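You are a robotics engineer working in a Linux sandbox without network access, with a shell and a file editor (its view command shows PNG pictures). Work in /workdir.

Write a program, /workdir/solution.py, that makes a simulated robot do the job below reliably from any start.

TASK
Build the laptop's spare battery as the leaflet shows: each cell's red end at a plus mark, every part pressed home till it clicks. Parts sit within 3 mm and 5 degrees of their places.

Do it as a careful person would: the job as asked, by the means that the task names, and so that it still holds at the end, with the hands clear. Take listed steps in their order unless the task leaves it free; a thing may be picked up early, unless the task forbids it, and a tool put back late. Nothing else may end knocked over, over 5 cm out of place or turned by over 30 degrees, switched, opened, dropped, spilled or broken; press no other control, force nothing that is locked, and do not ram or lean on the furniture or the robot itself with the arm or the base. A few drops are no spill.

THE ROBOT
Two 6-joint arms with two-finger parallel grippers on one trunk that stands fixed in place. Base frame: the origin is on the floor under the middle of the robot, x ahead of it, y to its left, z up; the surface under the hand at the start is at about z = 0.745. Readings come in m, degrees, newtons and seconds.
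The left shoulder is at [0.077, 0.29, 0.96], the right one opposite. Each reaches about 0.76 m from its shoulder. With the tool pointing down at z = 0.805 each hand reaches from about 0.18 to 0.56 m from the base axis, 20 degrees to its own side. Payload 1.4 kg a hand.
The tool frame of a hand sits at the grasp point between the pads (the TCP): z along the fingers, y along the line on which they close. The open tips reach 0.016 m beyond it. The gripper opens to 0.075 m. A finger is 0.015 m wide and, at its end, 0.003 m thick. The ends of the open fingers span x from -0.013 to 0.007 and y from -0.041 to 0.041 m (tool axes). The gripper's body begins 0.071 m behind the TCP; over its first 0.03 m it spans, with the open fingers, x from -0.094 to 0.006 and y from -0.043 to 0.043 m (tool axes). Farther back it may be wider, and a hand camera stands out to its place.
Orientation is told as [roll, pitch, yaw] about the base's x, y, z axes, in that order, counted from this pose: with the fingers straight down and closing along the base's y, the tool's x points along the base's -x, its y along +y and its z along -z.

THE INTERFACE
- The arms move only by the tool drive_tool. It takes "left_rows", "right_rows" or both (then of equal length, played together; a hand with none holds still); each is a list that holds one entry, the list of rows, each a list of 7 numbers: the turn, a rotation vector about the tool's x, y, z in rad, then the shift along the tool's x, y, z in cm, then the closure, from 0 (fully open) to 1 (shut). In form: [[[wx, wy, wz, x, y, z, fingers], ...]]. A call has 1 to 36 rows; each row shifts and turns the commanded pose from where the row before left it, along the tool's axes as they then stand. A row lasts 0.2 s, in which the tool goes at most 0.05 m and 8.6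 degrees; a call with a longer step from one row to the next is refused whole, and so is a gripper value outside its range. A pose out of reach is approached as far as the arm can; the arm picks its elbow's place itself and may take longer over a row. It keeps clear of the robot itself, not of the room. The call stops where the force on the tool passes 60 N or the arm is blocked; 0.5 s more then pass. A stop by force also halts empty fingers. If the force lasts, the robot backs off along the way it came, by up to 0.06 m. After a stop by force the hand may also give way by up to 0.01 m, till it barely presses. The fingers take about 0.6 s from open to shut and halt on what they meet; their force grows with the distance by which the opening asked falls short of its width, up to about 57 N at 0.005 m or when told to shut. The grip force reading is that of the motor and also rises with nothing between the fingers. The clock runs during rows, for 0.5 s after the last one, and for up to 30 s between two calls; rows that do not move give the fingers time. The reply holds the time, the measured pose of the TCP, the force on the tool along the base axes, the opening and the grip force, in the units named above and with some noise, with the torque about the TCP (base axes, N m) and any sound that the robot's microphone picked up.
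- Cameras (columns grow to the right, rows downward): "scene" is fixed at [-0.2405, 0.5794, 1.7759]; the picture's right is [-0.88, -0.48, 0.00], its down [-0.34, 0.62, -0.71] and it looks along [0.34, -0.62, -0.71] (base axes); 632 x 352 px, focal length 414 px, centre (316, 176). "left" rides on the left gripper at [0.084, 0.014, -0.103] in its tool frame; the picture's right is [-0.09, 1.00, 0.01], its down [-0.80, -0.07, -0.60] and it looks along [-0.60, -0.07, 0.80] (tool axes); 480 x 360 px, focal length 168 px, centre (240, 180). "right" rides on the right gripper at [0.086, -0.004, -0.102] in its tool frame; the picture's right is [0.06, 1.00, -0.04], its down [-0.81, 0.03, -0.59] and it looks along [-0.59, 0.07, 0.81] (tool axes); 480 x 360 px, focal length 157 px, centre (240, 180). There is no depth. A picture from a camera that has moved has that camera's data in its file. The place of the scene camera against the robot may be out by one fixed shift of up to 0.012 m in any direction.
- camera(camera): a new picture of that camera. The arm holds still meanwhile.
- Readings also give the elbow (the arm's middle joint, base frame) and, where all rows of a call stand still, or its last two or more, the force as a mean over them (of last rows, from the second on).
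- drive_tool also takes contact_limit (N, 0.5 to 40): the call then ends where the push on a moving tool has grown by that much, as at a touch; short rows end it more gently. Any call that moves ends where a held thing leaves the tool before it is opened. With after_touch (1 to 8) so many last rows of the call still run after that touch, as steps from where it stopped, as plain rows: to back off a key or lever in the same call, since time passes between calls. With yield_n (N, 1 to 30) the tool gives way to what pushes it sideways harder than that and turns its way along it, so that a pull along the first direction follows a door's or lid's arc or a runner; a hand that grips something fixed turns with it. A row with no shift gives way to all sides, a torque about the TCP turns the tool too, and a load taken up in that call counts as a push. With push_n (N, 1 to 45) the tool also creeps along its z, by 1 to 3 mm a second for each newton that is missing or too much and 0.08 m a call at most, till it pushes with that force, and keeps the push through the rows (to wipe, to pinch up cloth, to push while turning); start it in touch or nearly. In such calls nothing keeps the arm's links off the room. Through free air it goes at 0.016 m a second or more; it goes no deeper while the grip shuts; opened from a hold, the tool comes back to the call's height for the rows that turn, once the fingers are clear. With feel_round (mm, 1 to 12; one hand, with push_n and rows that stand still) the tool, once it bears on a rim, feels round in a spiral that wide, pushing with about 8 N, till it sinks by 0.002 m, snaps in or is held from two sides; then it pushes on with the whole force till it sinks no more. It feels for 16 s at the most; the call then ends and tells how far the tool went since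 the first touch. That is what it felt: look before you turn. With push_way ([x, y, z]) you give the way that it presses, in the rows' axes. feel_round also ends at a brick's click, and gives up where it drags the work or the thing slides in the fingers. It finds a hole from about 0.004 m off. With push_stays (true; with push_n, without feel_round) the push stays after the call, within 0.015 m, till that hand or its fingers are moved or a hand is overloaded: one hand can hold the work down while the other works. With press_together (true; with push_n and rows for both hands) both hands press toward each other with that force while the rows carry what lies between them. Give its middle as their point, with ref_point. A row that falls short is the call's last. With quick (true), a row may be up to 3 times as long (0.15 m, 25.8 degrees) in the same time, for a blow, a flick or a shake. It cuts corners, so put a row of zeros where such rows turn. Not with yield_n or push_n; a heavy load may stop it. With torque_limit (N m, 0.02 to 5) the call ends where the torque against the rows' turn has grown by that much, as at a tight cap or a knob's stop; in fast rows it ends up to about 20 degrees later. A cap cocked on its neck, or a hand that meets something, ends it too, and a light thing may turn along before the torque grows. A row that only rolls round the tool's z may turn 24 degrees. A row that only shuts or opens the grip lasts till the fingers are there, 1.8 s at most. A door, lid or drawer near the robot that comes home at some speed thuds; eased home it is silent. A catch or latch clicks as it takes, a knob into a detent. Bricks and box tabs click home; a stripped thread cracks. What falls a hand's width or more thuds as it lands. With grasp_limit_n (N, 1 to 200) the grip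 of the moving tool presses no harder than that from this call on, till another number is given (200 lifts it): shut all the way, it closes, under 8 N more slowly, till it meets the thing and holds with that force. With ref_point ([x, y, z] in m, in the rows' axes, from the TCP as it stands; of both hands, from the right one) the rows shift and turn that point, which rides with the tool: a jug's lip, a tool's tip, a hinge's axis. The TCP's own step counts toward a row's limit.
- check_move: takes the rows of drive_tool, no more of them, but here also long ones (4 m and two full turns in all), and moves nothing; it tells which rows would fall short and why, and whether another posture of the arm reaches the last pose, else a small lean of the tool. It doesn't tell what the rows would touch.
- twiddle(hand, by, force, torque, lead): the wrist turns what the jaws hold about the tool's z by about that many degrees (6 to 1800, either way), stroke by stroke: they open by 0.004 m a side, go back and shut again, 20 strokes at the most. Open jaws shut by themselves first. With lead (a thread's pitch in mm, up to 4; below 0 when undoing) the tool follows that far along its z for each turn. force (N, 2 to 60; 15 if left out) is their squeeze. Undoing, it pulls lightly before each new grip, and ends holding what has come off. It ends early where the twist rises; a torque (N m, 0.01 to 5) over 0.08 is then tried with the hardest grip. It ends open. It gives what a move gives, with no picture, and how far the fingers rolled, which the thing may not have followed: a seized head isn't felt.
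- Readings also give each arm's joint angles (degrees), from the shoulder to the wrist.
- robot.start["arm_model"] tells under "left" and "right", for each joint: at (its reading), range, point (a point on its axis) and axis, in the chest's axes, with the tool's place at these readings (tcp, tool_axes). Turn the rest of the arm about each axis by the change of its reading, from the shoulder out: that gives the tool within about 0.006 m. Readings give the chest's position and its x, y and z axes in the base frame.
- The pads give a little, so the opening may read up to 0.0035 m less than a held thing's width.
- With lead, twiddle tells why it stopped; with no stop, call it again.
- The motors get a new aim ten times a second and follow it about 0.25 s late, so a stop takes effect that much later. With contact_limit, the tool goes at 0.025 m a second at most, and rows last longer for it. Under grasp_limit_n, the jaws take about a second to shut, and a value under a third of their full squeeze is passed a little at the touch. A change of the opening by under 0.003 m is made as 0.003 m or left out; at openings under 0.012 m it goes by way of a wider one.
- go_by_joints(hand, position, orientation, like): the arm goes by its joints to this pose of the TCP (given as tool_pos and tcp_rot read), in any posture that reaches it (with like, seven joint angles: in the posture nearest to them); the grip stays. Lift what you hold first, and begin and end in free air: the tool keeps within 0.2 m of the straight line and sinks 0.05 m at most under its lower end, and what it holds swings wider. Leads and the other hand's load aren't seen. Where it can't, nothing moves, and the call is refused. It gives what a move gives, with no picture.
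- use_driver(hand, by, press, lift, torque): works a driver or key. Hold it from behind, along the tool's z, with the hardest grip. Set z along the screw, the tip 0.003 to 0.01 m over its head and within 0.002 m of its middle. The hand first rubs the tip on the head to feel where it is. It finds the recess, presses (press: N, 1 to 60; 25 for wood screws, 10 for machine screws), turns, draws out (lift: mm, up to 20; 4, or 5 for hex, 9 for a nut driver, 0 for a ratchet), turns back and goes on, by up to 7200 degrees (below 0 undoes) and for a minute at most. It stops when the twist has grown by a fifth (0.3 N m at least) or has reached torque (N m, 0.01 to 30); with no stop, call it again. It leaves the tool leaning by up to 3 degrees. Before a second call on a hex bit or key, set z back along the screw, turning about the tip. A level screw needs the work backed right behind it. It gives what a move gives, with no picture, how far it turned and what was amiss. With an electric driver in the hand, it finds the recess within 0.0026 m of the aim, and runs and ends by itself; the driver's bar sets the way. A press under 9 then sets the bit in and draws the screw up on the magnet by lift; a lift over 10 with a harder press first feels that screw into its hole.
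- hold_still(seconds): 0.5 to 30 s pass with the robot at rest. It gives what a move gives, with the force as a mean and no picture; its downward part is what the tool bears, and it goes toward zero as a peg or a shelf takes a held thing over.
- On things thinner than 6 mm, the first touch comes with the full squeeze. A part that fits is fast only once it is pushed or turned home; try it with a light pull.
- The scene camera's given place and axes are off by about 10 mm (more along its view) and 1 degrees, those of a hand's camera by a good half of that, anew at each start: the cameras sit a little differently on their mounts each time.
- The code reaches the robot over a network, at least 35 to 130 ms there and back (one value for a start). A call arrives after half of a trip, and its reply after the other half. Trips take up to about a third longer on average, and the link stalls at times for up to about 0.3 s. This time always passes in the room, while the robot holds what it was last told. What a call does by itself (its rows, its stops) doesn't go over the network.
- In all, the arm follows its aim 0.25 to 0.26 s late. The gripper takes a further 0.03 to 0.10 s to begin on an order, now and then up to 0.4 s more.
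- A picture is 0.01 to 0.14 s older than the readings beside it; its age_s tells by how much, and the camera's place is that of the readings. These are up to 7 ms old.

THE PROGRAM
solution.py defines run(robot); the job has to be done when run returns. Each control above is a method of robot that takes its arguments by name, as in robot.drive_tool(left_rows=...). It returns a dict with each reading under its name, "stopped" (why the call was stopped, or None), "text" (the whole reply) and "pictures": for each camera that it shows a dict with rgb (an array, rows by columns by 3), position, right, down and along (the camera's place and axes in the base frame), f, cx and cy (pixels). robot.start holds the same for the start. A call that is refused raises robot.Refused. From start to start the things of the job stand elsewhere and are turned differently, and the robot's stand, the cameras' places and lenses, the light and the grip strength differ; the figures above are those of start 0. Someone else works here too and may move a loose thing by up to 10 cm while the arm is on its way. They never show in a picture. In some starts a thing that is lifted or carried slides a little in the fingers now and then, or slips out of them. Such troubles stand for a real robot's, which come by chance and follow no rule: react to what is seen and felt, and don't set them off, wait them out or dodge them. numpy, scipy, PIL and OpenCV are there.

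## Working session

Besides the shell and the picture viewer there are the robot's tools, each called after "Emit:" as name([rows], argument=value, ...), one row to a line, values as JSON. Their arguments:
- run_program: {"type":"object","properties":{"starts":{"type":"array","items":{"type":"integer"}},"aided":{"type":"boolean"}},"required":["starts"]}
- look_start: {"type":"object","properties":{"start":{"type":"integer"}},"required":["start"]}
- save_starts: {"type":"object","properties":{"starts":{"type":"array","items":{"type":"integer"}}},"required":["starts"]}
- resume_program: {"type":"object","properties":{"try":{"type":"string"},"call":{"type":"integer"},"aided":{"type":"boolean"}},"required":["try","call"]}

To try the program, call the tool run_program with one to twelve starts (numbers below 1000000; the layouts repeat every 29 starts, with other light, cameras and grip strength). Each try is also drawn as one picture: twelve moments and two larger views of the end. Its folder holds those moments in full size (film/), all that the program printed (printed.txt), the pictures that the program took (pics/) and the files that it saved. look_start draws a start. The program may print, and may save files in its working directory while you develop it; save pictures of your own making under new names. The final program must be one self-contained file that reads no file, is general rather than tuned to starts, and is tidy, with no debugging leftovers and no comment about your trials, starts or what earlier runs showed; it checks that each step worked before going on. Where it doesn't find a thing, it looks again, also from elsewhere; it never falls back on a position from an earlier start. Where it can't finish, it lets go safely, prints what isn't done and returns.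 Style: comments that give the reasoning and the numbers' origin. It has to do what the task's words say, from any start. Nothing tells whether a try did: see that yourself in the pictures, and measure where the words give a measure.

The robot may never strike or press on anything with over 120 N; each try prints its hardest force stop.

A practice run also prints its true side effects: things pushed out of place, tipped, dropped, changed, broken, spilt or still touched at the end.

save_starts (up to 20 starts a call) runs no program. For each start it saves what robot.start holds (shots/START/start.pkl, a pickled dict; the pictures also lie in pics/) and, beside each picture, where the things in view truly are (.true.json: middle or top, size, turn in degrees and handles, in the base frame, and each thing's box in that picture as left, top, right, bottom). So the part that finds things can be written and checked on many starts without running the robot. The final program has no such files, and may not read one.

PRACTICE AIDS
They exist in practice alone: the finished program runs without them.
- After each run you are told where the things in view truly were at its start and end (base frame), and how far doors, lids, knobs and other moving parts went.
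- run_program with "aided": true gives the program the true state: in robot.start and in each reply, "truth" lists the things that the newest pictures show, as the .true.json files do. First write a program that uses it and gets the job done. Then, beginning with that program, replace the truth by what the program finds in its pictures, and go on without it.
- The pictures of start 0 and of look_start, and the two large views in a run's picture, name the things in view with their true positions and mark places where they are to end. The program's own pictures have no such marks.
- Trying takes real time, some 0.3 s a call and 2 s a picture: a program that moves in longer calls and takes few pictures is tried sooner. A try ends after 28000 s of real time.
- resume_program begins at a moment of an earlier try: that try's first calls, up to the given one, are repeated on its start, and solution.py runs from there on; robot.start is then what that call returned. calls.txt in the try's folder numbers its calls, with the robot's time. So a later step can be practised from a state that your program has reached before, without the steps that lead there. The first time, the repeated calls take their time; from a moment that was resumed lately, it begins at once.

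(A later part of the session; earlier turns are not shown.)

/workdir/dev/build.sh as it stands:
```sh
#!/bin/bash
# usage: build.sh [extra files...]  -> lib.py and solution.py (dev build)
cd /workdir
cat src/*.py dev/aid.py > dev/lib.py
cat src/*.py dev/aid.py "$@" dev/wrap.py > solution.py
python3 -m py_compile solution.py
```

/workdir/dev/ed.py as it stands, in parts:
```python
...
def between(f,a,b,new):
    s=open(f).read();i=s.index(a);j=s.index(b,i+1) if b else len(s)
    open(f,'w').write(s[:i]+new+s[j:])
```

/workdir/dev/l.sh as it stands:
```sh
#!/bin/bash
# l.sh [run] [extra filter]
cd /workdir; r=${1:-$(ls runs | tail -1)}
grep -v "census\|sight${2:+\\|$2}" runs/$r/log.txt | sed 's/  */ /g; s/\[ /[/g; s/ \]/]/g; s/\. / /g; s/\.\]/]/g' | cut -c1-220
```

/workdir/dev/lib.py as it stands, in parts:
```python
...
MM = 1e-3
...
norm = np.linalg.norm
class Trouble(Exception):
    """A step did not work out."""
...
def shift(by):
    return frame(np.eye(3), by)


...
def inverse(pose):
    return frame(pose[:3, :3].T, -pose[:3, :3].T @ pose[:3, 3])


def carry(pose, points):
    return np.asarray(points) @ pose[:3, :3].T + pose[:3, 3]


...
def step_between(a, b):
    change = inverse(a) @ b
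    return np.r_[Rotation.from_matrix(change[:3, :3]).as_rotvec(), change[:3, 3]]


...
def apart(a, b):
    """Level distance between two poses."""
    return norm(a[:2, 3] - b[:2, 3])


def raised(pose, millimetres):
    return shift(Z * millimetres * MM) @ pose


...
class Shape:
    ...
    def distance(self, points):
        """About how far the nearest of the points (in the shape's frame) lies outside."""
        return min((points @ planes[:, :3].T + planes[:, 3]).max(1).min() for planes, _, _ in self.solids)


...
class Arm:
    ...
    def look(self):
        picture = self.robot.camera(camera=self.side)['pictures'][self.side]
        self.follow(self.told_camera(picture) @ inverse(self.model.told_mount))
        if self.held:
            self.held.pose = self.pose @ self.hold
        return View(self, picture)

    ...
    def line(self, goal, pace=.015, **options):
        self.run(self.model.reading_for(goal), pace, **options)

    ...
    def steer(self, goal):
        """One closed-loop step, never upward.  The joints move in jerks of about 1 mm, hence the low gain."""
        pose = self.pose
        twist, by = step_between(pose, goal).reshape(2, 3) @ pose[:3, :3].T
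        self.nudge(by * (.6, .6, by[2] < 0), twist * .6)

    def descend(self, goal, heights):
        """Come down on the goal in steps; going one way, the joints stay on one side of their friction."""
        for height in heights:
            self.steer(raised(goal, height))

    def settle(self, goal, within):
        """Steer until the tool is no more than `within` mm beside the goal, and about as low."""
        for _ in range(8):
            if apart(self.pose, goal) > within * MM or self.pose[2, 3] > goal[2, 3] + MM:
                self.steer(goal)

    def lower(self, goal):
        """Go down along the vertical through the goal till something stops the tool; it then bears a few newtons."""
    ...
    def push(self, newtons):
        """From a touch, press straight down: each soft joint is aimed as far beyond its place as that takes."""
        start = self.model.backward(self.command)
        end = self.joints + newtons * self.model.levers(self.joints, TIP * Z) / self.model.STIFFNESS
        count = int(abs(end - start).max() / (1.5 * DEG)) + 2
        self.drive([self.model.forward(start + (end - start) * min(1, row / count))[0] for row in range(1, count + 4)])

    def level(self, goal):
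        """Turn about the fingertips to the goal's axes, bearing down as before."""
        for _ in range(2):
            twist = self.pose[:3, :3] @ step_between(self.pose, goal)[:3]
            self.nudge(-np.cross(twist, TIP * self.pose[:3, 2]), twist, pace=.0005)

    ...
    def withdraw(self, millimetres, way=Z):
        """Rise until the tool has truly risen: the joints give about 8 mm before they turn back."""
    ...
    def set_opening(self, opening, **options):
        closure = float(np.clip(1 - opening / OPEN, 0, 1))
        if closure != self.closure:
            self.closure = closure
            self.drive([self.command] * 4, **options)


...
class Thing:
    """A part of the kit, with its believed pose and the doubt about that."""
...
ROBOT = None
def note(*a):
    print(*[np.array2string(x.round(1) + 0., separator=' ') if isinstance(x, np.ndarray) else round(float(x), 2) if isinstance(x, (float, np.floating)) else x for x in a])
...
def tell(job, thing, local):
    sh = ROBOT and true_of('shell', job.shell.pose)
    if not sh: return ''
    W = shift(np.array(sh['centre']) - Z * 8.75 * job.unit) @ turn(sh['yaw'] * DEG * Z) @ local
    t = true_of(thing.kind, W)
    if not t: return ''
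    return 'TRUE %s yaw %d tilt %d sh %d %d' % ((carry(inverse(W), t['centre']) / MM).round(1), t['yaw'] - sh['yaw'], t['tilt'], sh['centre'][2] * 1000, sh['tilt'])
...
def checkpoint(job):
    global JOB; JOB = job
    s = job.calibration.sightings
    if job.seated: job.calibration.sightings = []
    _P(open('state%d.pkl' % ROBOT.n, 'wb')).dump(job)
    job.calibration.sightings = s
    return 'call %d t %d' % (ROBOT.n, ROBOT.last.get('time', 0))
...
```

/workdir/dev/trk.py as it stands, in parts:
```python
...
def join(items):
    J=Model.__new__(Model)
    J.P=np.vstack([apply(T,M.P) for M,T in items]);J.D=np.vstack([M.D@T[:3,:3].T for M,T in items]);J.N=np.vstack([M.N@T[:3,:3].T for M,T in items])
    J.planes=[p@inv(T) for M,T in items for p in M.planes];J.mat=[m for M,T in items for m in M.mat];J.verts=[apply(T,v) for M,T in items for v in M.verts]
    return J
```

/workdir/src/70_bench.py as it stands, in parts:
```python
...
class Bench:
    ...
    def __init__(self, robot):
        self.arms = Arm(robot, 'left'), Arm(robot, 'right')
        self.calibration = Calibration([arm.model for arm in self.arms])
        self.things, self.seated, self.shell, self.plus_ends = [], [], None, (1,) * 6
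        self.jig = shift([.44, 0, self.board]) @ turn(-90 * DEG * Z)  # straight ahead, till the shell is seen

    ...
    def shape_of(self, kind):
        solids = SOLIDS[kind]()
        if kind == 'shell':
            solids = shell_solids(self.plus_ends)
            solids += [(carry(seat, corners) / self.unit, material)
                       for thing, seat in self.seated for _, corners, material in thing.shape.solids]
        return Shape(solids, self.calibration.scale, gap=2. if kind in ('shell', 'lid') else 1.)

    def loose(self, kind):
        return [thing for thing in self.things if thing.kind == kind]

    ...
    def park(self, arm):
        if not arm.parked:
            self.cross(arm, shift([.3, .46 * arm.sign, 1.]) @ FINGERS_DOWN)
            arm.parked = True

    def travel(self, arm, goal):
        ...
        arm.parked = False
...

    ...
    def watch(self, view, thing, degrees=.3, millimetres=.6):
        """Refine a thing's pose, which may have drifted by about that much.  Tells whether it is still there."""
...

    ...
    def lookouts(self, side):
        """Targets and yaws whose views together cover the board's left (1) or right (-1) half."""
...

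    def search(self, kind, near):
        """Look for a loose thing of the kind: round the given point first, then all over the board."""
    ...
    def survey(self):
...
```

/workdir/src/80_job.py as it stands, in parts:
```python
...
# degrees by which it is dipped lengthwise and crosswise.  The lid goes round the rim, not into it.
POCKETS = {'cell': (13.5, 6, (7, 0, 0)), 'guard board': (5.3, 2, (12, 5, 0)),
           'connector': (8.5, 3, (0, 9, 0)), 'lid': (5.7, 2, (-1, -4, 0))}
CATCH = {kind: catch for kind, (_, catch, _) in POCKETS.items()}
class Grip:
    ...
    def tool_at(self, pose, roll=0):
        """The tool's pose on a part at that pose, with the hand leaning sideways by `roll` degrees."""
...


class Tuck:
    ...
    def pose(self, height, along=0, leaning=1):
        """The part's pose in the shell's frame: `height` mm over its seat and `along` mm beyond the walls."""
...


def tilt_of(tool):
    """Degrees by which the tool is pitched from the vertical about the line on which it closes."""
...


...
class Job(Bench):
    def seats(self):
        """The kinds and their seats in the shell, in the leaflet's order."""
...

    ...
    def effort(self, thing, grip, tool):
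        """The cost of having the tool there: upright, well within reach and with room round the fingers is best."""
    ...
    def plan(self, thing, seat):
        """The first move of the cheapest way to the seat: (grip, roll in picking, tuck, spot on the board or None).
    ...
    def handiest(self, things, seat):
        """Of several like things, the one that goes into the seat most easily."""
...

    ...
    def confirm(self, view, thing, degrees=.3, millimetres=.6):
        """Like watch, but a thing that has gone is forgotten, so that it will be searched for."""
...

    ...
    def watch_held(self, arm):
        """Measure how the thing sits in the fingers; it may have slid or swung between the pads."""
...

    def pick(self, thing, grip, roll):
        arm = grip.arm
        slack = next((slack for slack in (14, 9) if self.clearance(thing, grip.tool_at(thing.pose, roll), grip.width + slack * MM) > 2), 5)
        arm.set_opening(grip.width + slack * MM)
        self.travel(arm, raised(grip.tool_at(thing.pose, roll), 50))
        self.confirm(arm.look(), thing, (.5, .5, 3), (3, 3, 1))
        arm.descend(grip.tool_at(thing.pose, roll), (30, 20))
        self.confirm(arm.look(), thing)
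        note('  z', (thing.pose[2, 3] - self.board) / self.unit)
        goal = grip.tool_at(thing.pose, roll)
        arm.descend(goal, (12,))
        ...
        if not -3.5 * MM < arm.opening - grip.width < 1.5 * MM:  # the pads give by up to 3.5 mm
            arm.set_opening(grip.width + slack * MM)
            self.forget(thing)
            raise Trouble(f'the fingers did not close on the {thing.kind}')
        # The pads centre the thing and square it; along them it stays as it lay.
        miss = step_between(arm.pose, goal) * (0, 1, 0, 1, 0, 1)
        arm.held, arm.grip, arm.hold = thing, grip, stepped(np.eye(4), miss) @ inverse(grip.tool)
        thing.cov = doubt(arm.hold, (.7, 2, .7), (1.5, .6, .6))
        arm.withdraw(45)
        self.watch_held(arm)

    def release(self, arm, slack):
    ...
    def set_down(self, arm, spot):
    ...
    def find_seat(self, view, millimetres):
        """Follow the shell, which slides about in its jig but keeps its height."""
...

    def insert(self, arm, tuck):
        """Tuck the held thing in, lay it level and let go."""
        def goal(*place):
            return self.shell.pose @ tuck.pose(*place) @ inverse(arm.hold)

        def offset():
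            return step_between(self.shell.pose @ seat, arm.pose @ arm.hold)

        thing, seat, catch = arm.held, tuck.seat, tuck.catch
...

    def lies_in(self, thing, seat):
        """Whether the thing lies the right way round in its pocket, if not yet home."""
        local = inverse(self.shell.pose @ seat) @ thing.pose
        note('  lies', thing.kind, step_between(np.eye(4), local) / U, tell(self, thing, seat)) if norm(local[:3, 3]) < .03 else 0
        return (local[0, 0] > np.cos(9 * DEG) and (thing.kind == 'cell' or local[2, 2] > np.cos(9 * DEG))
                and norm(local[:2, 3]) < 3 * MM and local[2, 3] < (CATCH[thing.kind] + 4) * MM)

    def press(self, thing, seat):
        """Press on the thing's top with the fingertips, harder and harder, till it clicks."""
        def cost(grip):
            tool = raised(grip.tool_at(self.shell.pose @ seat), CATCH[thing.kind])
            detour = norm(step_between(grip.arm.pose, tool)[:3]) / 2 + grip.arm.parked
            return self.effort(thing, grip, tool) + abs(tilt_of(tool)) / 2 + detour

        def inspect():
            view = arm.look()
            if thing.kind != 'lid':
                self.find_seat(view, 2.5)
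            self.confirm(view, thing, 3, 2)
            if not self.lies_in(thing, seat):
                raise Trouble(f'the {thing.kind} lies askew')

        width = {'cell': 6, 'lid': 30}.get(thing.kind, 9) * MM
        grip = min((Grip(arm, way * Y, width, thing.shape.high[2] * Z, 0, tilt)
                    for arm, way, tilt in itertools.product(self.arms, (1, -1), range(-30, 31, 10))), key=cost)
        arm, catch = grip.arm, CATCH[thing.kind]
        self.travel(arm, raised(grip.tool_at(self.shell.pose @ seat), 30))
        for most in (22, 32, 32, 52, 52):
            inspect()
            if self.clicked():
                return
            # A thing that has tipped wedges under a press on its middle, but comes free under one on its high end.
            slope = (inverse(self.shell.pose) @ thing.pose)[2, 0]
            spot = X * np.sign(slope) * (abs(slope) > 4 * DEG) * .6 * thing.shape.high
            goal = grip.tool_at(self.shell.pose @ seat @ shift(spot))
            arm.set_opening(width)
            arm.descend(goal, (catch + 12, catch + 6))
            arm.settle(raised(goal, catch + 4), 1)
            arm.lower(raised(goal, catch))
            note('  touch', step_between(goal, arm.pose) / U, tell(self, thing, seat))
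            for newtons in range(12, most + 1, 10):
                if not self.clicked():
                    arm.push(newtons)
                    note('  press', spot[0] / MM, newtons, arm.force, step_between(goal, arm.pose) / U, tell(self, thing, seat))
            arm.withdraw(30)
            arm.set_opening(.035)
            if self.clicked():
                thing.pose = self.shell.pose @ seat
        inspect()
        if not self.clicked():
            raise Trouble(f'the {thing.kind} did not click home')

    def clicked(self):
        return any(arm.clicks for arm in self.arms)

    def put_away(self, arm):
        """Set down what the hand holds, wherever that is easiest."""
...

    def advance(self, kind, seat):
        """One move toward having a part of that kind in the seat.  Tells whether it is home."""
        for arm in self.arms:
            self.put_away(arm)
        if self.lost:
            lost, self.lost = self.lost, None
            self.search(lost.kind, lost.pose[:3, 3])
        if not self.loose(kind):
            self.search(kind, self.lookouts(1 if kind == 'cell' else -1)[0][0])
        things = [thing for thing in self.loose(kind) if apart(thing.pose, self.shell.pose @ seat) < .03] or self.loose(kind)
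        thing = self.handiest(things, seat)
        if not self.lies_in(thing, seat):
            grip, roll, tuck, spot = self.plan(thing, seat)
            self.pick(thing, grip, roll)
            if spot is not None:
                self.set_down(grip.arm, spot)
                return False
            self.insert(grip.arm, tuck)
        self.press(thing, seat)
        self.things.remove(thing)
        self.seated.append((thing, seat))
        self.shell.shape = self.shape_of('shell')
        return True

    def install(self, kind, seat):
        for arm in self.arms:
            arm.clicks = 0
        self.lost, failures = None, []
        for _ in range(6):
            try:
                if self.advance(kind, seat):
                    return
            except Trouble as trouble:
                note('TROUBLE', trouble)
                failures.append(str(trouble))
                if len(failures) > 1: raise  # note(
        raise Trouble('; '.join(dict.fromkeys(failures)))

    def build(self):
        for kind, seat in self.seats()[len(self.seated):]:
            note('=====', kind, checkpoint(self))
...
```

```bash
cd /workdir && dev/l.sh "" " held\|  z \| watch\|identify" | head -60
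```

```text
===== connector call 0 t 763
PLAN connector 0.76 32.16 right [0 -1 0] -0.28 0 True
 grip 19.8 20.49 [-0.1 0.2 0.1 -0.1 -0.4 0.4]
PLAN connector 5.43 19.01 right [0 -1 0] 33.0 0 True
 grip 19.8 20.49 [0 0.3 -0.1 0.1 0 -0.2]
PLAN connector 0.57 3.26 right [0 -1 0] 1.11 0 False
 grip 19.8 20.49 [-0.1 0.1 0.1 0.9 0.8 1.2]
 over [-1 -1 0] [9 -0.4 -0.2 1.4 0.4 15.5] TRUE [2 -0.4 17.7] yaw 0 tilt 9 sh 758 0
 dip 6.89 [8.8 0 -0.1 3 0.1 7.4] [-0.6 -0.3 0.4] TRUE [4 -0.2 9.7] yaw 0 tilt 9 sh 758 0
 drawn [9.4 0 -0.1 -2.1 -2 7.8] [3.3 2.2 1.3] TRUE [0.2 -2.5 9.7] yaw 0 tilt 10 sh 758 0
 low [9.3 0 0.2 -2.2 -2.6 6.6] [-1.9 -1.7 2.2] TRUE [-0.8 -2.6 9.7] yaw 0 tilt 10 sh 758 0
 level [0.1 0.3 0 -4.2 -2.3 6] [2.2 1.1 4.4] TRUE [-1 -0.6 8.7] yaw 0 tilt 2 sh 758 0
 p 15 [0.1 0.3 0 -3.7 -3.1 2.1] [0.4 0.3 11.2] TRUE [0.1 -1.5 6.7] yaw 0 tilt 2 sh 758 0
 p 25 [-0.2 0.3 0 -3.9 -4.2 -2.5] [0.8 0.8 21.6] TRUE [0.1 -1.5 4.7] yaw 0 tilt 2 sh 758 0
 p 35 [-0.9 0 -0.1 -1.9 -8 -12.4] [2 -0.3 30.6] TRUE [0.1 -1.5 1.7] yaw -1 tilt 2 sh 758 0
TROUBLE the shell is not where it was
 lies connector [1 0 -0.2 1.2 -3.8 -4.7] TRUE [-0.1 -0.4 2.7] yaw 0 tilt 1 sh 758 0
PLAN connector 9.3 3.25 right [0 -1 0] 0.0 -20 False
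 [156] ['heard: snap']
 grip 20.5 20.49 [0.6 0.3 0.1 -0.3 -1.4 -3.1]
 over [-1 -1 0] [9.3 0.2 -0.2 1.5 -0.6 8.5] TRUE [-1.3 -1.8 13.7] yaw -1 tilt 29 sh 782 30
 dip 6.89 [8.9 -0.1 0.2 1.4 -0.2 8.1] [-1.4 0.6 -0.2] TRUE [-0.3 -1.9 13.7] yaw 0 tilt 29 sh 782 29
 drawn [9 -0.2 -0.1 -2.3 -3.9 7.3] [0.5 -1.1 -0.1] TRUE [-1.3 -2.8 12.7] yaw -1 tilt 29 sh 781 29
 low [9 0.4 0.1 -5.2 -6 -5.2] [-0.8 -1.9 0.4] TRUE [-0.3 -0.9 6.7] yaw -1 tilt 29 sh 774 29
 level [-2.6 0.4 -0.8 -5 -12.2 -7.5] [0.5 -1.1 -0.9] TRUE [-0.2 -1.1 7.7] yaw 0 tilt 17 sh 770 17
 lies connector [2.3 0.9 -3.8 -5 3.7 22.5] TRUE [-0.2 0.7 1.7] yaw 1 tilt 1 sh 758 0
TROUBLE the connector lies askew
ile "solution.py", line 1588, in run
 try: _run(ROBOT)
 File "solution.py", line 1556, in experiment
 go(job)
 File "solution.py", line 1548, in go
 def go(job): job.build()
 File "solution.py", line 1504, in build
 self.install(kind, seat)
 File "solution.py", line 1493, in install
 if self.advance(kind, seat):
 File "solution.py", line 1481, in advance
 self.press(thing, seat)
 File "solution.py", line 1426, in press
 inspect()
 File "solution.py", line 1418, in inspect
 raise Trouble(f'the {thing.kind} lies askew')
<run_path>.Trouble: the connector lies askew

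cpu 43 call 195 t 0
```

```bash
cd /workdir && dev/l.sh "" "identify" | sed -n '24,50p'; python3 -m dev.c 031_start1 106 132 | sed 's/  */ /g' | cut -c1-190
```

```text
 over [-1 -1 0] [9 -0.4 -0.2 1.4 0.4 15.5] TRUE [2 -0.4 17.7] yaw 0 tilt 9 sh 758 0
 dip 6.89 [8.8 0 -0.1 3 0.1 7.4] [-0.6 -0.3 0.4] TRUE [4 -0.2 9.7] yaw 0 tilt 9 sh 758 0
 drawn [9.4 0 -0.1 -2.1 -2 7.8] [3.3 2.2 1.3] TRUE [0.2 -2.5 9.7] yaw 0 tilt 10 sh 758 0
 low [9.3 0 0.2 -2.2 -2.6 6.6] [-1.9 -1.7 2.2] TRUE [-0.8 -2.6 9.7] yaw 0 tilt 10 sh 758 0
 level [0.1 0.3 0 -4.2 -2.3 6] [2.2 1.1 4.4] TRUE [-1 -0.6 8.7] yaw 0 tilt 2 sh 758 0
 p 15 [0.1 0.3 0 -3.7 -3.1 2.1] [0.4 0.3 11.2] TRUE [0.1 -1.5 6.7] yaw 0 tilt 2 sh 758 0
 p 25 [-0.2 0.3 0 -3.9 -4.2 -2.5] [0.8 0.8 21.6] TRUE [0.1 -1.5 4.7] yaw 0 tilt 2 sh 758 0
 p 35 [-0.9 0 -0.1 -1.9 -8 -12.4] [2 -0.3 30.6] TRUE [0.1 -1.5 1.7] yaw -1 tilt 2 sh 758 0
 held 112 0.89 0.89 False [0 0 0 0 0 0] [0 -0.1 0 0.1 0 0.1]
 watch 112 shell 0.45 -0.2 [0.1 0 -0.1 2.2 2 0.4]
 watch 112 shell 0.49 0.08 [0 -1.3 -0.2 6.2 1.9 5.2]
TROUBLE the shell is not where it was
 lies connector [1 0 -0.2 1.2 -3.8 -4.7] TRUE [-0.1 -0.4 2.7] yaw 0 tilt 1 sh 758 0
PLAN connector 9.3 3.25 right [0 -1 0] 0.0 -20 False
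 watch 139 connector 0.96 0.59 [-0.1 0.1 1.4 -3.9 -0.4 0.7]
 watch 142 connector 0.94 0.55 [-0.1 0.1 0.3 0.1 0.3 1.4]
 z 11.12
 [156] ['heard: snap']
 grip 20.5 20.49 [0.6 0.3 0.1 -0.3 -1.4 -3.1]
 held 160 0.77 0.81 False [0.2 0.5 0.3 3.6 0.6 -0.5] [0.8 0.7 0.7 3.2 0.6 -1.4]
 held 163 0.86 0.92 False [0.2 -0.2 0.2 0.1 0.1 -0.1] [0.7 -0.7 0.5 -0.1 0.1 -0.7]
 watch 163 shell 0.35 -0.18 [0 0.2 1.7 -1.2 -4.5 0.3]
 watch 163 shell 0.65 0.84 [8.9 -6.7 2.3 1.5 -4 16.1]
 held 166 0.85 0.9 False [0.2 -0.1 0.1 0 0 -0.1] [0.8 -1.8 0.5 0 0.1 -0.6]
 watch 166 shell 0.3 0.56 [0.1 -0.1 0.1 -0.7 1.3 0.5]
 watch 166 shell 0.58 0.81 [7.1 0.6 2 -0.9 2.9 2.2]
 over [-1 -1 0] [9.3 0.2 -0.2 1.5 -0.6 8.5] TRUE [-1.3 -1.8 13.7] yaw -1 tilt 29 sh 782 30
106 r 2 [ -0.6 -0.3 -16. ] 934.3 [474.2 -95.7 779.1] [-2.3, -2.2, 87.3] 0.0198 [0.5, 0.1, -1.8] ([0.476, -0.102, 0.763], -95.0, 2)
107 r 2 [ -0.6 -0.2 -13.8] 935.4 [471.5 -97.5 786. ] [-1.3, -1.7, 87.3] 0.0198 [0.0, -0.7, -2.8] ([0.473, -0.103, 0.77], -95.0, 1)
108 r 1 [-0.3 -0.1 -6.7] 936.2 [470.7 -97.3 793.2] [-1.1, -1.7, 87.1] 0.0198 [-0.1, 0.4, -1.5] ([0.472, -0.103, 0.777], -95.0, 1)
109 r 4 [ -1.2 -0.5 -30.3] 937.7 [ 463.4 -102.5 821.5] [0.7, -0.4, 86.8] 0.0194 [-0.9, -0.4, -3.6] ([0.463, -0.108, 0.806], -95.0, 2)
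110 r 6 [ -3.5 -11.9 -3.4] 939.5 [473.4 -98.6 825.8] [-8.5, -0.2, 87.4] 0.0194 [-0.9, -1.1, -2.0] ([0.475, -0.106, 0.809], -94.0, 7)
111 r 4 [ 0.7 2.3 14.9] 941.0 [473.5 -99.3 812. ] [-10.3, -0.9, 87.8] 0.0198 [1.1, 1.4, -2.5] ([0.475, -0.106, 0.795], -94.0, 8)
113 r 2 [ -0.7 -3. -13.6] 943.3 [472. -99.9 822.8] [-10.2, -0.7, 87.8] 0.0198 [-0.1, 0.4, -3.4] ([0.474, -0.107, 0.805], -94.0, 8)
114 r 1 [-0.2 -0.9 -3.9] 944.2 [ 473.1 -100. 826.9] [-10.2, -0.8, 87.8] 0.0198 [0.2, -0.1, -2.4] ([0.475, -0.106, 0.81], -94.0, 8)
115 r 9 [130.6 84.8 -10.5] 946.6 [ 387. -225. 828.8] [-1.2, -0.4, 88.3] 0.0198 [0.2, 0.7, -2.5] ([0.386, -0.228, 0.814], -93.0, 1)
116 r 9 [ 3.2 2.1 32.1] 949.0 [ 388.2 -224.9 802.8] [-2.4, -1.9, 88.4] 0.0198 [-0.6, -0.9, -1.3] ([0.388, -0.228, 0.788], -93.0, 2)
117 r 6 [ 3. 2.3 20.7] 950.9 [ 387.5 -225.2 781.1] [-2.7, -2.0, 88.4] 0.0198 [0.0, -0.7, 0.0] ([0.387, -0.229, 0.767], -94.0, 2)
118 r 2 [2. 1. 5.] 952.0 [ 387.9 -226.7 778.9] [-2.9, -2.1, 88.2] 0.0198 [2.6, 0.5, 2.0] ([0.387, -0.229, 0.764], -94.0, 2)
119 r 2 [1.2 1.2 5.8] 953.0 [ 388. -227.5 777.5] [-2.6, -2.6, 88.4] 0.0198 [-1.7, -0.1, 6.1] ([0.387, -0.229, 0.763], -93.0, 2)
120 r 2 [0.7 1.2 5.4] 954.1 [ 388. -227.2 777.2] [-2.7, -2.6, 88.4] 0.0198 [-0.9, -0.3, 9.7] ([0.387, -0.229, 0.763], -93.0, 2)
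121 r 2 [0.6 1.2 5.1] 955.1 [ 388. -226.9 776.9] [-2.9, -2.4, 88.5] 0.0198 [-1.7, 1.8, 12.3] ([0.388, -0.229, 0.763], -93.0, 2)
122 r 2 [0. 1.4 4.8] 956.1 [ 387.9 -226.3 776. ] [-2.8, -2.1, 88.6] 0.0198 [-5.0, -0.6, 15.5] ([0.388, -0.229, 0.763], -93.0, 2)
123 r 2 [0.3 1.3 3.9] 957.2 [ 388.2 -226.9 775.8] [-2.9, -1.6, 88.6] 0.0198 [-2.5, 0.9, 17.0] ([0.388, -0.229, 0.763], -93.0, 2)
124 r 2 [-0. 1.4 3.8] 958.2 [ 388.1 -226.7 775. ] [-3.0, -1.5, 88.7] 0.0198 [-3.8, 1.2, 19.4] ([0.388, -0.229, 0.763], -93.0, 2)
125 r 1 [0. 1.3 2.9] 959.0 [ 388.2 -226.6 774.9] [-3.1, -1.5, 88.7] 0.0198 [-3.0, 1.7, 21.1] ([0.388, -0.229, 0.763], -93.0, 2)
126 r 1 [0.1 1.4 2.8] 959.9 [ 388.2 -226.7 774.6] [-3.0, -1.5, 88.7] 0.0198 [-3.2, 1.9, 22.0] ([0.388, -0.229, 0.763], -93.0, 2)
127 r 1 [0.2 1.3 2.6] 960.7 [ 388.4 -226.9 774. ] [-2.9, -1.5, 88.6] 0.0198 [-2.4, 1.1, 24.7] ([0.389, -0.23, 0.762], -93.0, 1)
128 r 10 [ -6.7 -15.3 -40.5] 963.3 [ 389.1 -225.3 779.1] [-2.2, -0.8, 88.7] 0.0198 [-0.3, -0.2, -1.1] ([0.389, -0.229, 0.764], -93.0, 1)
129 r 4 [0. 0. 0.] 965.0 [ 389.9 -223.7 779.2] [-2.4, -1.1, 88.5] 0.0328 [0.2, 0.6, 0.1] ([0.389, -0.229, 0.763], -93.0, 1)
130 r 3 [ -0.6 -1.1 -22. ] 966.2 [ 391.2 -223.3 799.2] [-2.4, -1.1, 88.6] 0.0328 [0.3, -0.5, -1.7] ([0.389, -0.229, 0.763], -93.0, 1)
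131 r 2 [ -0.4 -0.8 -14.9] 967.2 [ 391.5 -221.7 813.9] [-2.4, -1.1, 88.6] 0.0328 [0.4, 0.2, 0.0] ([0.389, -0.229, 0.763], -93.0, 1)
132 r 14 [-205.2 69.1 -88. ] 970.7 [453.3 -2.1 942.7] [6.5, -17.1, 17.1] 0.0328 [2.6, 2.7, 1.7] ([0.411, -0.041, 0.761], -94.0, 9)
```

```bash
cd /workdir && python3 - <<'E'
from dev.ed import *
f='src/80_job.py'
sub(f,"""        arm.withdraw(45)
        self.watch_held(arm)
""","""        if self.shell.shape.distance(carry(inverse(self.shell.pose) @ thing.pose, thing.shape.points)) < 2 * MM:
            arm.withdraw(14)
            if not self.watch(arm.look(), self.shell, (.2, .2, 1), (3, 3, .5)) and thing.kind != 'lid':
                arm.lower(goal)
                self.release(arm, 5)
                return False
        arm.withdraw(45)
        self.watch_held(arm)
        return True
""","""    def pick(self, thing, grip, roll):
""","""    def pick(self, thing, grip, roll):
        \"\"\"Take the thing up.  If it sticks in the shell and that comes along, put both back and say no.\"\"\"
""")
between(f,'    def insert(','    def lies_in(','''    def tuck_in(self, arm, tuck):
        """One try at laying the held thing into its pocket.  Gives the height (mm) over its seat at which it rests."""
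        def goal(*place):
            return self.shell.pose @ tuck.pose(*place) @ inverse(arm.hold)

        def offset():
            return step_between(self.shell.pose @ tuck.seat, arm.pose @ arm.hold)

        covers = arm.held.kind == 'lid'  # from right above, the lid hides the shell
        above = goal(tuck.clear + 23, -3)
        self.travel(arm, shift(-.075 * covers * self.shell.pose[:3, 1]) @ above)
        self.find_seat(self.watch_held(arm), 2.5)
        if covers:
            arm.line(above)
        arm.descend(goal(tuck.clear, -3), (16, 10))
        view = self.watch_held(arm)
        if not covers:
            self.find_seat(view, .6)
        arm.settle(goal(tuck.clear + 5, -3), .8)
        note('  over', tuck.way, offset() / U, tell(self, arm.held, tuck.seat))
        arm.descend(goal(tuck.dipped, -3), (6, 3, 0, -1))
        note('  dip', tuck.dipped, offset()[3:] / MM, arm.force, tell(self, arm.held, tuck.seat))
        for _ in range(5):
            arm.steer(goal(tuck.dipped + 1, 2.5))
        note('  drawn', offset()[3:] / MM, arm.force, tell(self, arm.held, tuck.seat))
        arm.lower(goal(tuck.catch, 2.5))
        note('  low', offset()[3:] / MM, arm.force, tell(self, arm.held, tuck.seat))
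        arm.level(goal(0, 0, 0))
        arm.push(5)
        note('  level', offset() / U, arm.force, tell(self, arm.held, tuck.seat))
        return offset()[5] / MM

    def insert(self, arm, tuck):
        thing = arm.held
        for attempt in range(6):
            if self.tuck_in(arm, tuck) < tuck.catch + 2.5 + attempt / 2 or self.clicked():
                break
        else:
            raise Trouble(f'the {thing.kind} did not go into its pocket')
        try:
            if thing.kind != 'cell':  # the fingertips beside a cell would meet the walls first
                self.push_home(arm, 52)
        finally:  # once pushed, the thing may stick, so it is never pulled back
            self.release(arm, 5)
            thing.pose = self.shell.pose @ tuck.pose(tuck.catch, 0, 0)

    def push_home(self, arm, most):
        for newtons in range(12, most + 1, 10):
            if not self.clicked():
                arm.push(newtons)
                note('  push', newtons, arm.force, tell(self, *self.now))

''')
between(f,'    def press(','    def clicked(','''    def press(self, thing, seat):
        """Press on the thing's top with the fingertips, harder and harder, till it clicks."""
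        def cost(grip):
            tool = raised(grip.tool_at(self.shell.pose @ seat), catch)
            detour = norm(step_between(grip.arm.pose, tool)[:3]) / 2 + grip.arm.parked
            return self.effort(thing, grip, tool) + abs(tilt_of(tool)) / 2 + detour

        width, catch = {'cell': 6, 'lid': 30}.get(thing.kind, 9) * MM, CATCH[thing.kind]
        grip = min((Grip(arm, way * Y, width, thing.shape.high[2] * Z, 0, tilt)
                    for arm, way, tilt in itertools.product(self.arms, (1, -1), range(-30, 31, 10))), key=cost)
        arm = grip.arm
        self.travel(arm, raised(grip.tool_at(self.shell.pose @ seat), 30))
        for most in (22, 32, 32, 52, 52) if thing.kind == 'cell' else (52, 52):
            view = arm.look()
            if thing.kind != 'lid':
                self.find_seat(view, 2.5)
            self.confirm(view, thing, 3, 2)
            if not self.lies_in(thing, seat):
                raise Trouble(f'the {thing.kind} lies askew')
            # A thing that has tipped wedges under a press on its middle, but comes free under one on its high end.
            slope = (inverse(self.shell.pose) @ thing.pose)[2, 0]
            spot = X * np.sign(slope) * (abs(slope) * thing.shape.high[0] > 2 * MM) * .6 * thing.shape.high
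            goal = grip.tool_at(self.shell.pose @ seat @ shift(spot))
            arm.set_opening(width)
            arm.descend(goal, (catch + 12, catch + 6))
            arm.settle(raised(goal, catch + 4), 1)
            arm.lower(raised(goal, catch))
            note('  touch', spot[0] / MM, step_between(goal, arm.pose) / U, tell(self, thing, seat))
            self.push_home(arm, most)
            arm.withdraw(30)
            if self.clicked():
                return
            arm.set_opening(.035)
        raise Trouble(f'the {thing.kind} did not click home')

''')
between(f,'    def advance(',None,'''    def advance(self, kind, seat):
        """One move toward having a part of that kind in the seat."""
        for arm in self.arms:
            self.put_away(arm)
        if self.lost:
            lost, self.lost = self.lost, None
            self.search(lost.kind, lost.pose[:3, 3])
        if not self.loose(kind):
            self.search(kind, self.lookouts(1 if kind == 'cell' else -1)[0][0])
        thing = self.handiest(self.lying_at(kind, seat) or self.loose(kind), seat)
        grip, roll, tuck, spot = self.plan(thing, seat)
        self.now = thing, seat  # note(
        if self.pick(thing, grip, roll):
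            if spot is not None:
                return self.set_down(grip.arm, spot)
            self.insert(grip.arm, tuck)
        if not self.clicked():
            self.press(thing, seat)

    def lying_at(self, kind, seat):
        return [thing for thing in self.loose(kind) if apart(thing.pose, self.shell.pose @ seat) < .04]

    def install(self, kind, seat):
        for arm in self.arms:
            arm.clicks = 0
        failures = []
        for _ in range(10):
            try:
                self.advance(kind, seat)
            except Trouble as trouble:
                note('TROUBLE', ROBOT.n, trouble)
                failures.append(str(trouble))
                if len(failures) > 3: raise  # note(
            if self.clicked():
                break
        else:
            raise Trouble('; '.join(dict.fromkeys(failures)))
        self.things = [thing for thing in self.things if thing not in self.lying_at(kind, seat)]
        self.seated.append((Thing(kind, self.shape_of(kind), seat), seat))
        self.shell.shape = self.shape_of('shell')
        for arm in self.arms:
            if not arm.parked and kind != 'lid':  # with the hand empty, the view of the shell is at its best
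                arm.set_opening(.04)
                self.watch(arm.look(), self.shell, (.3, .3, 1), (2.5, 2.5, .7))

    def build(self):
        for kind, seat in self.seats()[len(self.seated):]:
            note('=====', kind, checkpoint(self))
            self.install(kind, seat)
        for arm in self.arms:
            self.park(arm)


def run(robot):
    job = Job(robot)
    job.survey()
    job.build()
''')
sub(f,"'connector': (8.5, 3, (0, 9, 0))","'connector': (8.5, 6, (0, 10, 0))","'guard board': (5.3, 2,","'guard board': (5.3, 1,","'lid': (5.7, 2,","'lid': (5.7, 1,")
sub('src/70_bench.py',"        self.things, self.seated, self.shell, self.plus_ends = [], [], None, (1,) * 6\n","        self.things, self.seated, self.plus_ends = [], [], (1,) * 6\n        self.shell = self.lost = None\n")
E
dev/build.sh
```

```text
(no output)
```

Emit:
run_program(starts=[0,4], aided=true)

```text
start 0: the program ran to its end; ended at 974 s after 711 calls; force stops 0; side effects: none; picture: runs/032_start0/film.png
truly, at the start (base frame, m): battery cell middle [0.326, 0.294, 0.765], turned 86.0 degrees; battery cell middle [0.411, 0.298, 0.765], turned 105.0 degrees; battery cell middle [0.522, 0.273, 0.765], turned -19.0 degrees; battery cell middle [0.319, 0.205, 0.765], turned 86.0 degrees; battery cell middle [0.403, 0.188, 0.765], turned -115.0 degrees; battery cell middle [0.489, 0.172, 0.765], turned 0.0 degrees; guard board middle [0.375, -0.304, 0.764], turned 49.0 degrees; battery connector middle [0.265, -0.253, 0.763], turned 106.0 degrees; battery lid middle [0.447, -0.357, 0.765], turned -84.0 degrees; battery shell middle [0.414, -0.024, 0.769], turned -94.0 degrees; teal battery work board middle [0.375, -0.024, 0.753], turned -94.0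 degrees; battery leaflet middle [0.715, -0.085, 0.878], turned -85.0 degrees
truly, at the end (base frame, m): battery cell middle [0.429, 0.007, 0.773], turned -95.0 degrees; battery cell middle [0.404, 0.009, 0.772], turned -94.0 degrees; battery cell middle [0.424, -0.064, 0.773], turned -94.0 degrees; battery cell middle [0.399, -0.062, 0.771], turned -95.0 degrees; battery cell middle [0.409, 0.08, 0.772], turned -94.0 degrees; battery cell middle [0.435, 0.078, 0.774], turned -95.0 degrees; guard board middle [0.408, -0.109, 0.773], turned -94.0 degrees; battery connector middle [0.406, -0.129, 0.77], turned -93.0 degrees; battery lid middle [0.415, -0.012, 0.775], turned -94.0 degrees

start 4: the program ran to its end; ended at 1305 s after 975 calls; force stops 1, the hardest at 60 N; side effects: none; picture: runs/032_start4/film.png
truly, at the start (base frame, m): battery cell middle [0.293, 0.33, 0.766], turned 91.0 degrees; battery cell middle [0.349, 0.331, 0.766], turned -89.0 degrees; battery cell middle [0.402, 0.4, 0.766], turned -128.0 degrees; battery cell middle [0.294, 0.242, 0.766], turned 91.0 degrees; battery cell middle [0.351, 0.244, 0.766], turned -89.0 degrees; battery cell middle [0.503, 0.239, 0.766], turned -153.0 degrees; guard board middle [0.257, -0.218, 0.764], turned 61.0 degrees; battery connector middle [0.32, -0.226, 0.764], turned -20.0 degrees; battery lid middle [0.413, -0.291, 0.766], turned -99.0 degrees; teal battery work board middle [0.37, 0.024, 0.754], turned -89.0 degrees; battery shell middle [0.407, 0.025, 0.766], turned -89.0 degrees
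truly, at the end (base frame, m): battery connector middle [0.41, -0.078, 0.769], turned -91.0 degrees; battery lid middle [0.408, 0.03, 0.772], turned -89.0 degrees
```

```bash
cd /workdir; for r in $(ls runs | tail -2); do echo "## $r"; dev/l.sh $r " held\|  z \| watch\|identify\|  over\|  drawn\|  low\| grip\|  dip\|touch" | cut -c1-130| head -70; done
```

```text
## 032_start0
fingers 0.73 [0.1 1.2 2.8]
left [-0.3 0.4 0.1 -1.7 -2.6 -1.2 0 -0.5 0.2 3 1 -0.2 1.1 -0.2 4.7 7.3 3.4 -0.2] 102.68 756.64 761.39
fingers 0.76 [0.1 0.3 -2.4]
right [-0.1 0 -0.2 2.8 -4.8 5.7 1.3 -0.4 -0.1 -1.7 -1.5 2.1 1.3 -0.1 7.5 10.2 4.3 -0.1] 102.29 755.57 759.91
plus [10.6 12.9 11.9 9.1 12.2 13.2]
===== cell call 60 t 0
PLAN cell 0.62 2.32 left [0 1 0] 0.1 0 False
 level [0.1 0 -0.1 -4.1 0.7 4.2] [0.2 -0.6 4.4] TRUE [-0.2 0.9 6.2] yaw -1 tilt 0 sh 769 0
 lies cell [-0.1 -0.6 -0.2 0.4 -0.3 4.1] TRUE [-0.2 0.9 7.2] yaw -1 tilt 1 sh 769 0
 [124] ['heard: snap']
 push 12 [1 0.1 5.6] TRUE [-1.2 0.8 1.2] yaw -1 tilt 0 sh 769 0
===== cell call 129 t 0
PLAN cell 0.71 2.42 left [0 1 0] -0.02 0 False
PLAN cell 0.75 2.42 left [0 1 0] -0.45 0 False
 level [-0.5 -0.3 0.5 -4.3 3.1 3.5] [0.3 -0.8 5.1] TRUE [0.5 0.2 6.2] yaw -1 tilt 153 sh 769 0
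 lies cell [0 -1 -1 0.2 -0.4 4.4] TRUE [0.5 0.2 6.2] yaw -1 tilt 153 sh 769 0
 [201] ['heard: snap']
 push 12 [0.1 -0.3 6.1] TRUE [-0.5 0.1 0.2] yaw -1 tilt 143 sh 769 0
===== cell call 206 t 0
PLAN cell 2.26 4.02 left [0 1 0] -19.89 0 False
 level [0.2 0 0.2 3.1 -1.6 2.3] [0.6 0.5 5.8] TRUE [-0.2 -0.2 6.2] yaw 0 tilt 9 sh 769 0
 lies cell [0 3.7 -0.1 -0.2 0.1 6.4] TRUE [-0.2 -0.2 6.2] yaw 0 tilt 9 sh 769 0
 [262] ['heard: snap']
 push 12 [-0.5 -0.2 9] TRUE [-0.2 -0.2 1.2] yaw 0 tilt 3 sh 769 0
===== cell call 267 t 0
PLAN cell 0.75 2.32 left [0 1 0] 0.43 0 False
 level [-0.2 0 0 -2.6 0.4 4] [0.3 -0.3 5.9] TRUE [-0.3 -0.5 6.2] yaw 1 tilt 9 sh 769 0
 lies cell [0.2 -0.7 0.9 0.2 -0.3 4.4] TRUE [-0.3 0.5 6.2] yaw 1 tilt 9 sh 769 0
 [327] ['heard: snap']
 push 12 [0.6 -0.3 8.4] TRUE [-0.3 -0.5 0.2] yaw 1 tilt 14 sh 769 0
===== cell call 332 t 0
PLAN cell 0.77 2.4 left [0 1 0] -0.31 0 False
 level [-0.4 -0.1 0 -2.7 -1 3.4] [0.9 -1.6 3.7] TRUE [0.1 -0.5 5.2] yaw 0 tilt 10 sh 769 5
 lies cell [0.2 -1.5 0 0.6 -0.3 4.4] TRUE [0 0.5 6.2] yaw 0 tilt 10 sh 769 0
 [387] ['heard: snap']
 push 12 [0.4 -1.4 6.1] TRUE [0 0.5 0.2] yaw 0 tilt 14 sh 769 5
===== cell call 392 t 0
PLAN cell 1.62 3.41 left [0 1 0] -10.16 0 False
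 level [-0.7 0.2 -0.3 -3.4 -0.3 2.5] [0.6 -1.2 4.5] TRUE [0.5 -0.5 5.2] yaw 0 tilt 5 sh 769 5
 lies cell [0.1 -1.2 -1 0.2 0.2 7.4] TRUE [-0.6 0.4 7.2] yaw -1 tilt 14 sh 769 0
 [449] ['heard: snap']
 push 12 [-0.8 -0.7 6.1] TRUE [0.4 0.5 -1.8] yaw 0 tilt 25 sh 769 5
===== guard board call 454 t 0
PLAN guard board 1.56 6.93 right [0 1 0] 10.1 0 False
 level [-0.3 -0.3 -0.3 -2 0.7 -1] [-0.5 0.2 5.2] TRUE [0.2 0.9 0.7] yaw 0 tilt 1 sh 769 5
 push 12 [-1.2 0.4 11.9] TRUE [0.2 0.9 1.7] yaw 0 tilt 1 sh 768 4
 push 22 [-3.2 -0.7 21.8] TRUE [0.2 0.9 0.7] yaw 0 tilt 1 sh 768 4
 push 32 [-2.5 0.3 28.5] TRUE [0.2 0.9 0.7] yaw 0 tilt 2 sh 768 4
 [510] ['heard: snap']
 push 42 [-4.7 -1.6 40.3] TRUE [0.3 -0.1 -0.3] yaw 0 tilt 4 sh 768 4
===== connector call 516 t 0
PLAN connector 5.62 18.66 right [0 -1 0] 33.15 0 True
PLAN connector 0.78 2.63 right [0 -1 0] 1.28 0 False
TROUBLE 574 the shell is not where it was
PLAN connector 0.67 2.66 right [0 -1 0] 0.0 0 False
 level [-0.1 -0.5 0.6 -1.1 1.2 2.7] [-2.2 0 5] TRUE [1.5 -0.7 4.5] yaw 1 tilt 3 sh 768 4
 push 12 [-0.9 -1.1 11.6] TRUE [1.4 0.3 3.5] yaw 1 tilt 3 sh 768 4
 push 22 [-1.6 -1.6 21.1] TRUE [1.4 0.3 1.5] yaw 1 tilt 3 sh 768 4
 push 32 [-2.2 0.2 28.4] TRUE [1.4 0.3 0.5] yaw 1 tilt 3 sh 768 4
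 push 42 [-2.3 -0.2 39.6] TRUE [0.4 0.3 0.5] yaw 1 tilt 3 sh 768 4
 push 52 [-5.3 -1.4 48.8] TRUE [0.4 0.3 0.5] yaw 1 tilt 3 sh 768 4
 lies connector [-0.6 -1.9 0.2 2 0.1 3.3] TRUE [0.5 -0.7 1.5] yaw 0 tilt 4 sh 768 4
 push 12 [-1.6 -0.6 11.4] TRUE [0.5 -0.7 1.5] yaw 0 tilt 4 sh 768 4
 push 22 [-2.3 -0.6 20.7] TRUE [0.5 -0.7 0.5] yaw 0 tilt 3 sh 768 4
 [654] ['heard: snap']
 push 32 [-1.7 -1.6 28.6] TRUE [-0.5 -0.8 -1.5] yaw 1 tilt 3 sh 768 4
===== lid call 659 t 0
PLAN lid 0.79 2.37 right [0 -1 0] -0.16 0 False
 level [-0.4 0.5 0 -1.8 -1 0.1] [-0.5 -1.4 4.6] TRUE [-1 -0.1 2.6] yaw 0 tilt 3 sh 768 3
 push 12 [1.3 0.4 11.2] TRUE [-1 -0.1 2.6] yaw 0 tilt 3 sh 768 3
## 032_start4
fingers 0.74 [-0.2 0.8 0.6]
left [-0.2 0.1 -0.3 -7.9 -0.2 12.8 0 -0.3 -0.1 4.2 1.8 0.8 0.8 -0.1 7.4 8.6 4.5 -0.2] 93.98 759.57 761.33
fingers 0.73 [0.1 0.2 -2]
right [-0.1 0 0 0.5 -0.6 -4.2 0.6 -0.3 -0.2 2.4 -0.3 -1.7 1.5 -0.1 9 9.8 4 -0.1] 93.62 757.75 758.92
plus [11.6 14.3 13.9 10.7 13.9 14.7]
===== cell call 63 t 0
PLAN cell 0.69 2.22 left [0 1 0] -0.03 0 False
PLAN cell 0.67 2.22 left [0 1 0] -0.34 0 False
 level [-0.2 -0.2 -0.2 -3.1 1.1 4.1] [0.9 0.4 5.2] TRUE [-0.4 -0.3 6.4] yaw 0 tilt 151 sh 765 0
 lies cell [-0.1 -5.3 -0.4 -0.4 0 4.5] TRUE [-1.4 -0.3 5.4] yaw 0 tilt 151 sh 766 0
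 [142] ['heard: snap']
 push 12 [1.5 -1.2 6.9] TRUE [-0.4 -0.3 1.4] yaw -1 tilt 154 sh 765 0
===== cell call 147 t 0
PLAN cell 0.81 2.26 left [0 1 0] 1.15 0 False
 level [-0.3 -0.3 -0.1 -2.3 -0.3 5.9] [0.1 -0.3 5] TRUE [-1.2 0.6 7.4] yaw 0 tilt 6 sh 765 0
 lies cell [0 -6.4 -0.2 -0.2 0 5.5] TRUE [-0.2 -0.5 6.4] yaw 0 tilt 6 sh 766 0
 push 12 [-0.6 -1.4 5.3] TRUE [-0.2 -0.5 2.4] yaw 0 tilt 5 sh 765 0
 [205] ['heard: snap']
 push 22 [0.7 -0.8 17.2] TRUE [-0.2 -0.5 0.4] yaw 0 tilt 4 sh 765 0
===== cell call 210 t 0
PLAN cell 1.01 2.46 left [0 1 0] -1.53 0 False
 level [-0.1 -0.2 -0.3 -2.5 0.3 5.9] [-0.2 0.7 3.2] TRUE [-1 0.4 7.4] yaw 0 tilt 4 sh 765 0
 lies cell [0 0.5 -0.7 -0.4 0.1 6.1] TRUE [-1 -0.6 6.4] yaw -1 tilt 3 sh 766 0
 push 12 [1.3 -1.5 9.8] TRUE [-1 -0.6 6.4] yaw -1 tilt 4 sh 765 0
 [274] ['heard: snap']
 push 22 [2.2 -1.9 18.5] TRUE [-1 -0.6 0.4] yaw 0 tilt 4 sh 765 0
===== cell call 279 t 0
PLAN cell 0.96 2.44 left [0 1 0] -0.01 0 False
 level [0.2 0.1 -0.2 3 -0.6 5.1] [0.3 0 3.5] TRUE [0.2 -0.8 7.4] yaw -1 tilt 7 sh 765 0
 lies cell [0 5.8 -0.6 -0.5 0 6] TRUE [0.2 -0.8 6.4] yaw 0 tilt 6 sh 766 0
 [336] ['heard: snap']
===== cell call 341 t 0
PLAN cell 0.46 11.5 left [0 -1 0] -0.62 0 True
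PLAN cell 0.87 2.52 left [0 1 0] 0.0 0 False
 level [0 -0.1 0 3.1 0.1 3.7] [-0.1 -1 5.2] TRUE [0.2 0.4 7.4] yaw -1 tilt 12 sh 765 0
 lies cell [0.4 5.5 -0.4 0.9 0.3 5.2] TRUE [0.4 0.1 7.4] yaw 0 tilt 13 sh 766 0
 push 12 [0.7 0.4 4.9] TRUE [-0.6 -0.9 3.4] yaw 0 tilt 9 sh 765 0
 push 22 [0.3 -0.9 20.2] TRUE [-0.6 -0.9 2.4] yaw 0 tilt 9 sh 765 0
 lies cell [-0.3 -1 0 -1.1 -0.1 2.3] TRUE [-0.6 -0.9 1.4] yaw 0 tilt 9 sh 766 0
 [440] ['heard: snap']
 push 12 [0.3 -0.2 7] TRUE [-0.6 0.1 0.4] yaw 0 tilt 8 sh 765 0
===== cell call 445 t 0
PLAN cell 0.5 11.69 left [0 -1 0] 0.08 0 True
PLAN cell 0.87 2.73 left [0 1 0] 0.0 0 False
 level [-0.3 0.1 0.1 -2.9 1.3 6] [-1.3 0 3.4] TRUE [-0.4 -0.1 7.4] yaw 1 tilt 29 sh 765 0
 lies cell [0 -3.9 0.1 0 0 5.4] TRUE [-0.4 -0.1 6.4] yaw 1 tilt 29 sh 766 0
 push 12 [1.7 -2.2 9.5] TRUE [-0.4 -0.1 2.4] yaw 0 tilt 29 sh 765 0
 push 22 [1.2 -2.3 19.1] TRUE [-0.4 -0.1 2.4] yaw 0 tilt 29 sh 765 0
 lies cell [-0.5 1.9 0 0.5 0.2 0.3] TRUE [-0.4 -0.1 1.4] yaw 0 tilt 29 sh 766 0
 [551] ['heard: snap']
 push 12 [0.5 -1.3 9.9] TRUE [-0.4 -0.1 0.4] yaw 0 tilt 29 sh 765 0
===== guard board call 556 t 0
PLAN guard board 5.86 8.38 right [0 1 0] 32.74 0 False
 level [0.2 -0.1 -0.2 -0.2 1.7 8.2] [-0.4 -1.8 4.5] TRUE [5.4 4.3 7] yaw -1 tilt 13 sh 765 0
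 level [0.6 -0.1 0.1 -1.9 3 7.4] [0.5 -0.5 6.1] TRUE [-0.6 4.4 6] yaw 0 tilt 6 sh 765 0
 level [0.3 0.4 0.4 -3.8 4 8.4] [-0.3 -0.7 5.7] TRUE [-0.6 6.4 6] yaw 0 tilt 2 sh 765 0
 [673] ['right hand out of reach, approached as far as the arm can: row 1 (row 1: joint 6 at its end (1 is at the shoulder); short
TROUBLE 673 the right arm could not reach
 [688] ['stopped in row 3 (right hand): the force on the tool passed its limit at 60 N (the readings are from after the stop); the
TROUBLE 688 stopped in row 3 (right hand): the force on the tool passed its limit at 60 N (the readings are from after the stop); 
PLAN guard board 1.87 4.44 right [0 -1 0] -11.4 0 False
 level [1 3.4 -1.5 -5.7 -2.7 -1.4] [1.2 -1.4 6.3] TRUE [-0.7 0.4 2] yaw -1 tilt 6 sh 765 0
 push 12 [-0.3 -2.2 14.3] TRUE [0.3 0.4 1] yaw -1 tilt 4 sh 765 0
 [750] ['heard: snap']
 push 22 [0.7 -2.7 23] TRUE [0.3 0.4 0] yaw -1 tilt 0 sh 765 0
===== connector call 756 t 0
PLAN connector 1.38 32.32 right [0 1 0] 1.7 0 True
PLAN connector 5.6 19.03 right [0 1 0] -33.0 0 True
PLAN connector 0.66 2.69 right [0 -1 0] 0.32 0 False
 [867] ['heard: snap']
```

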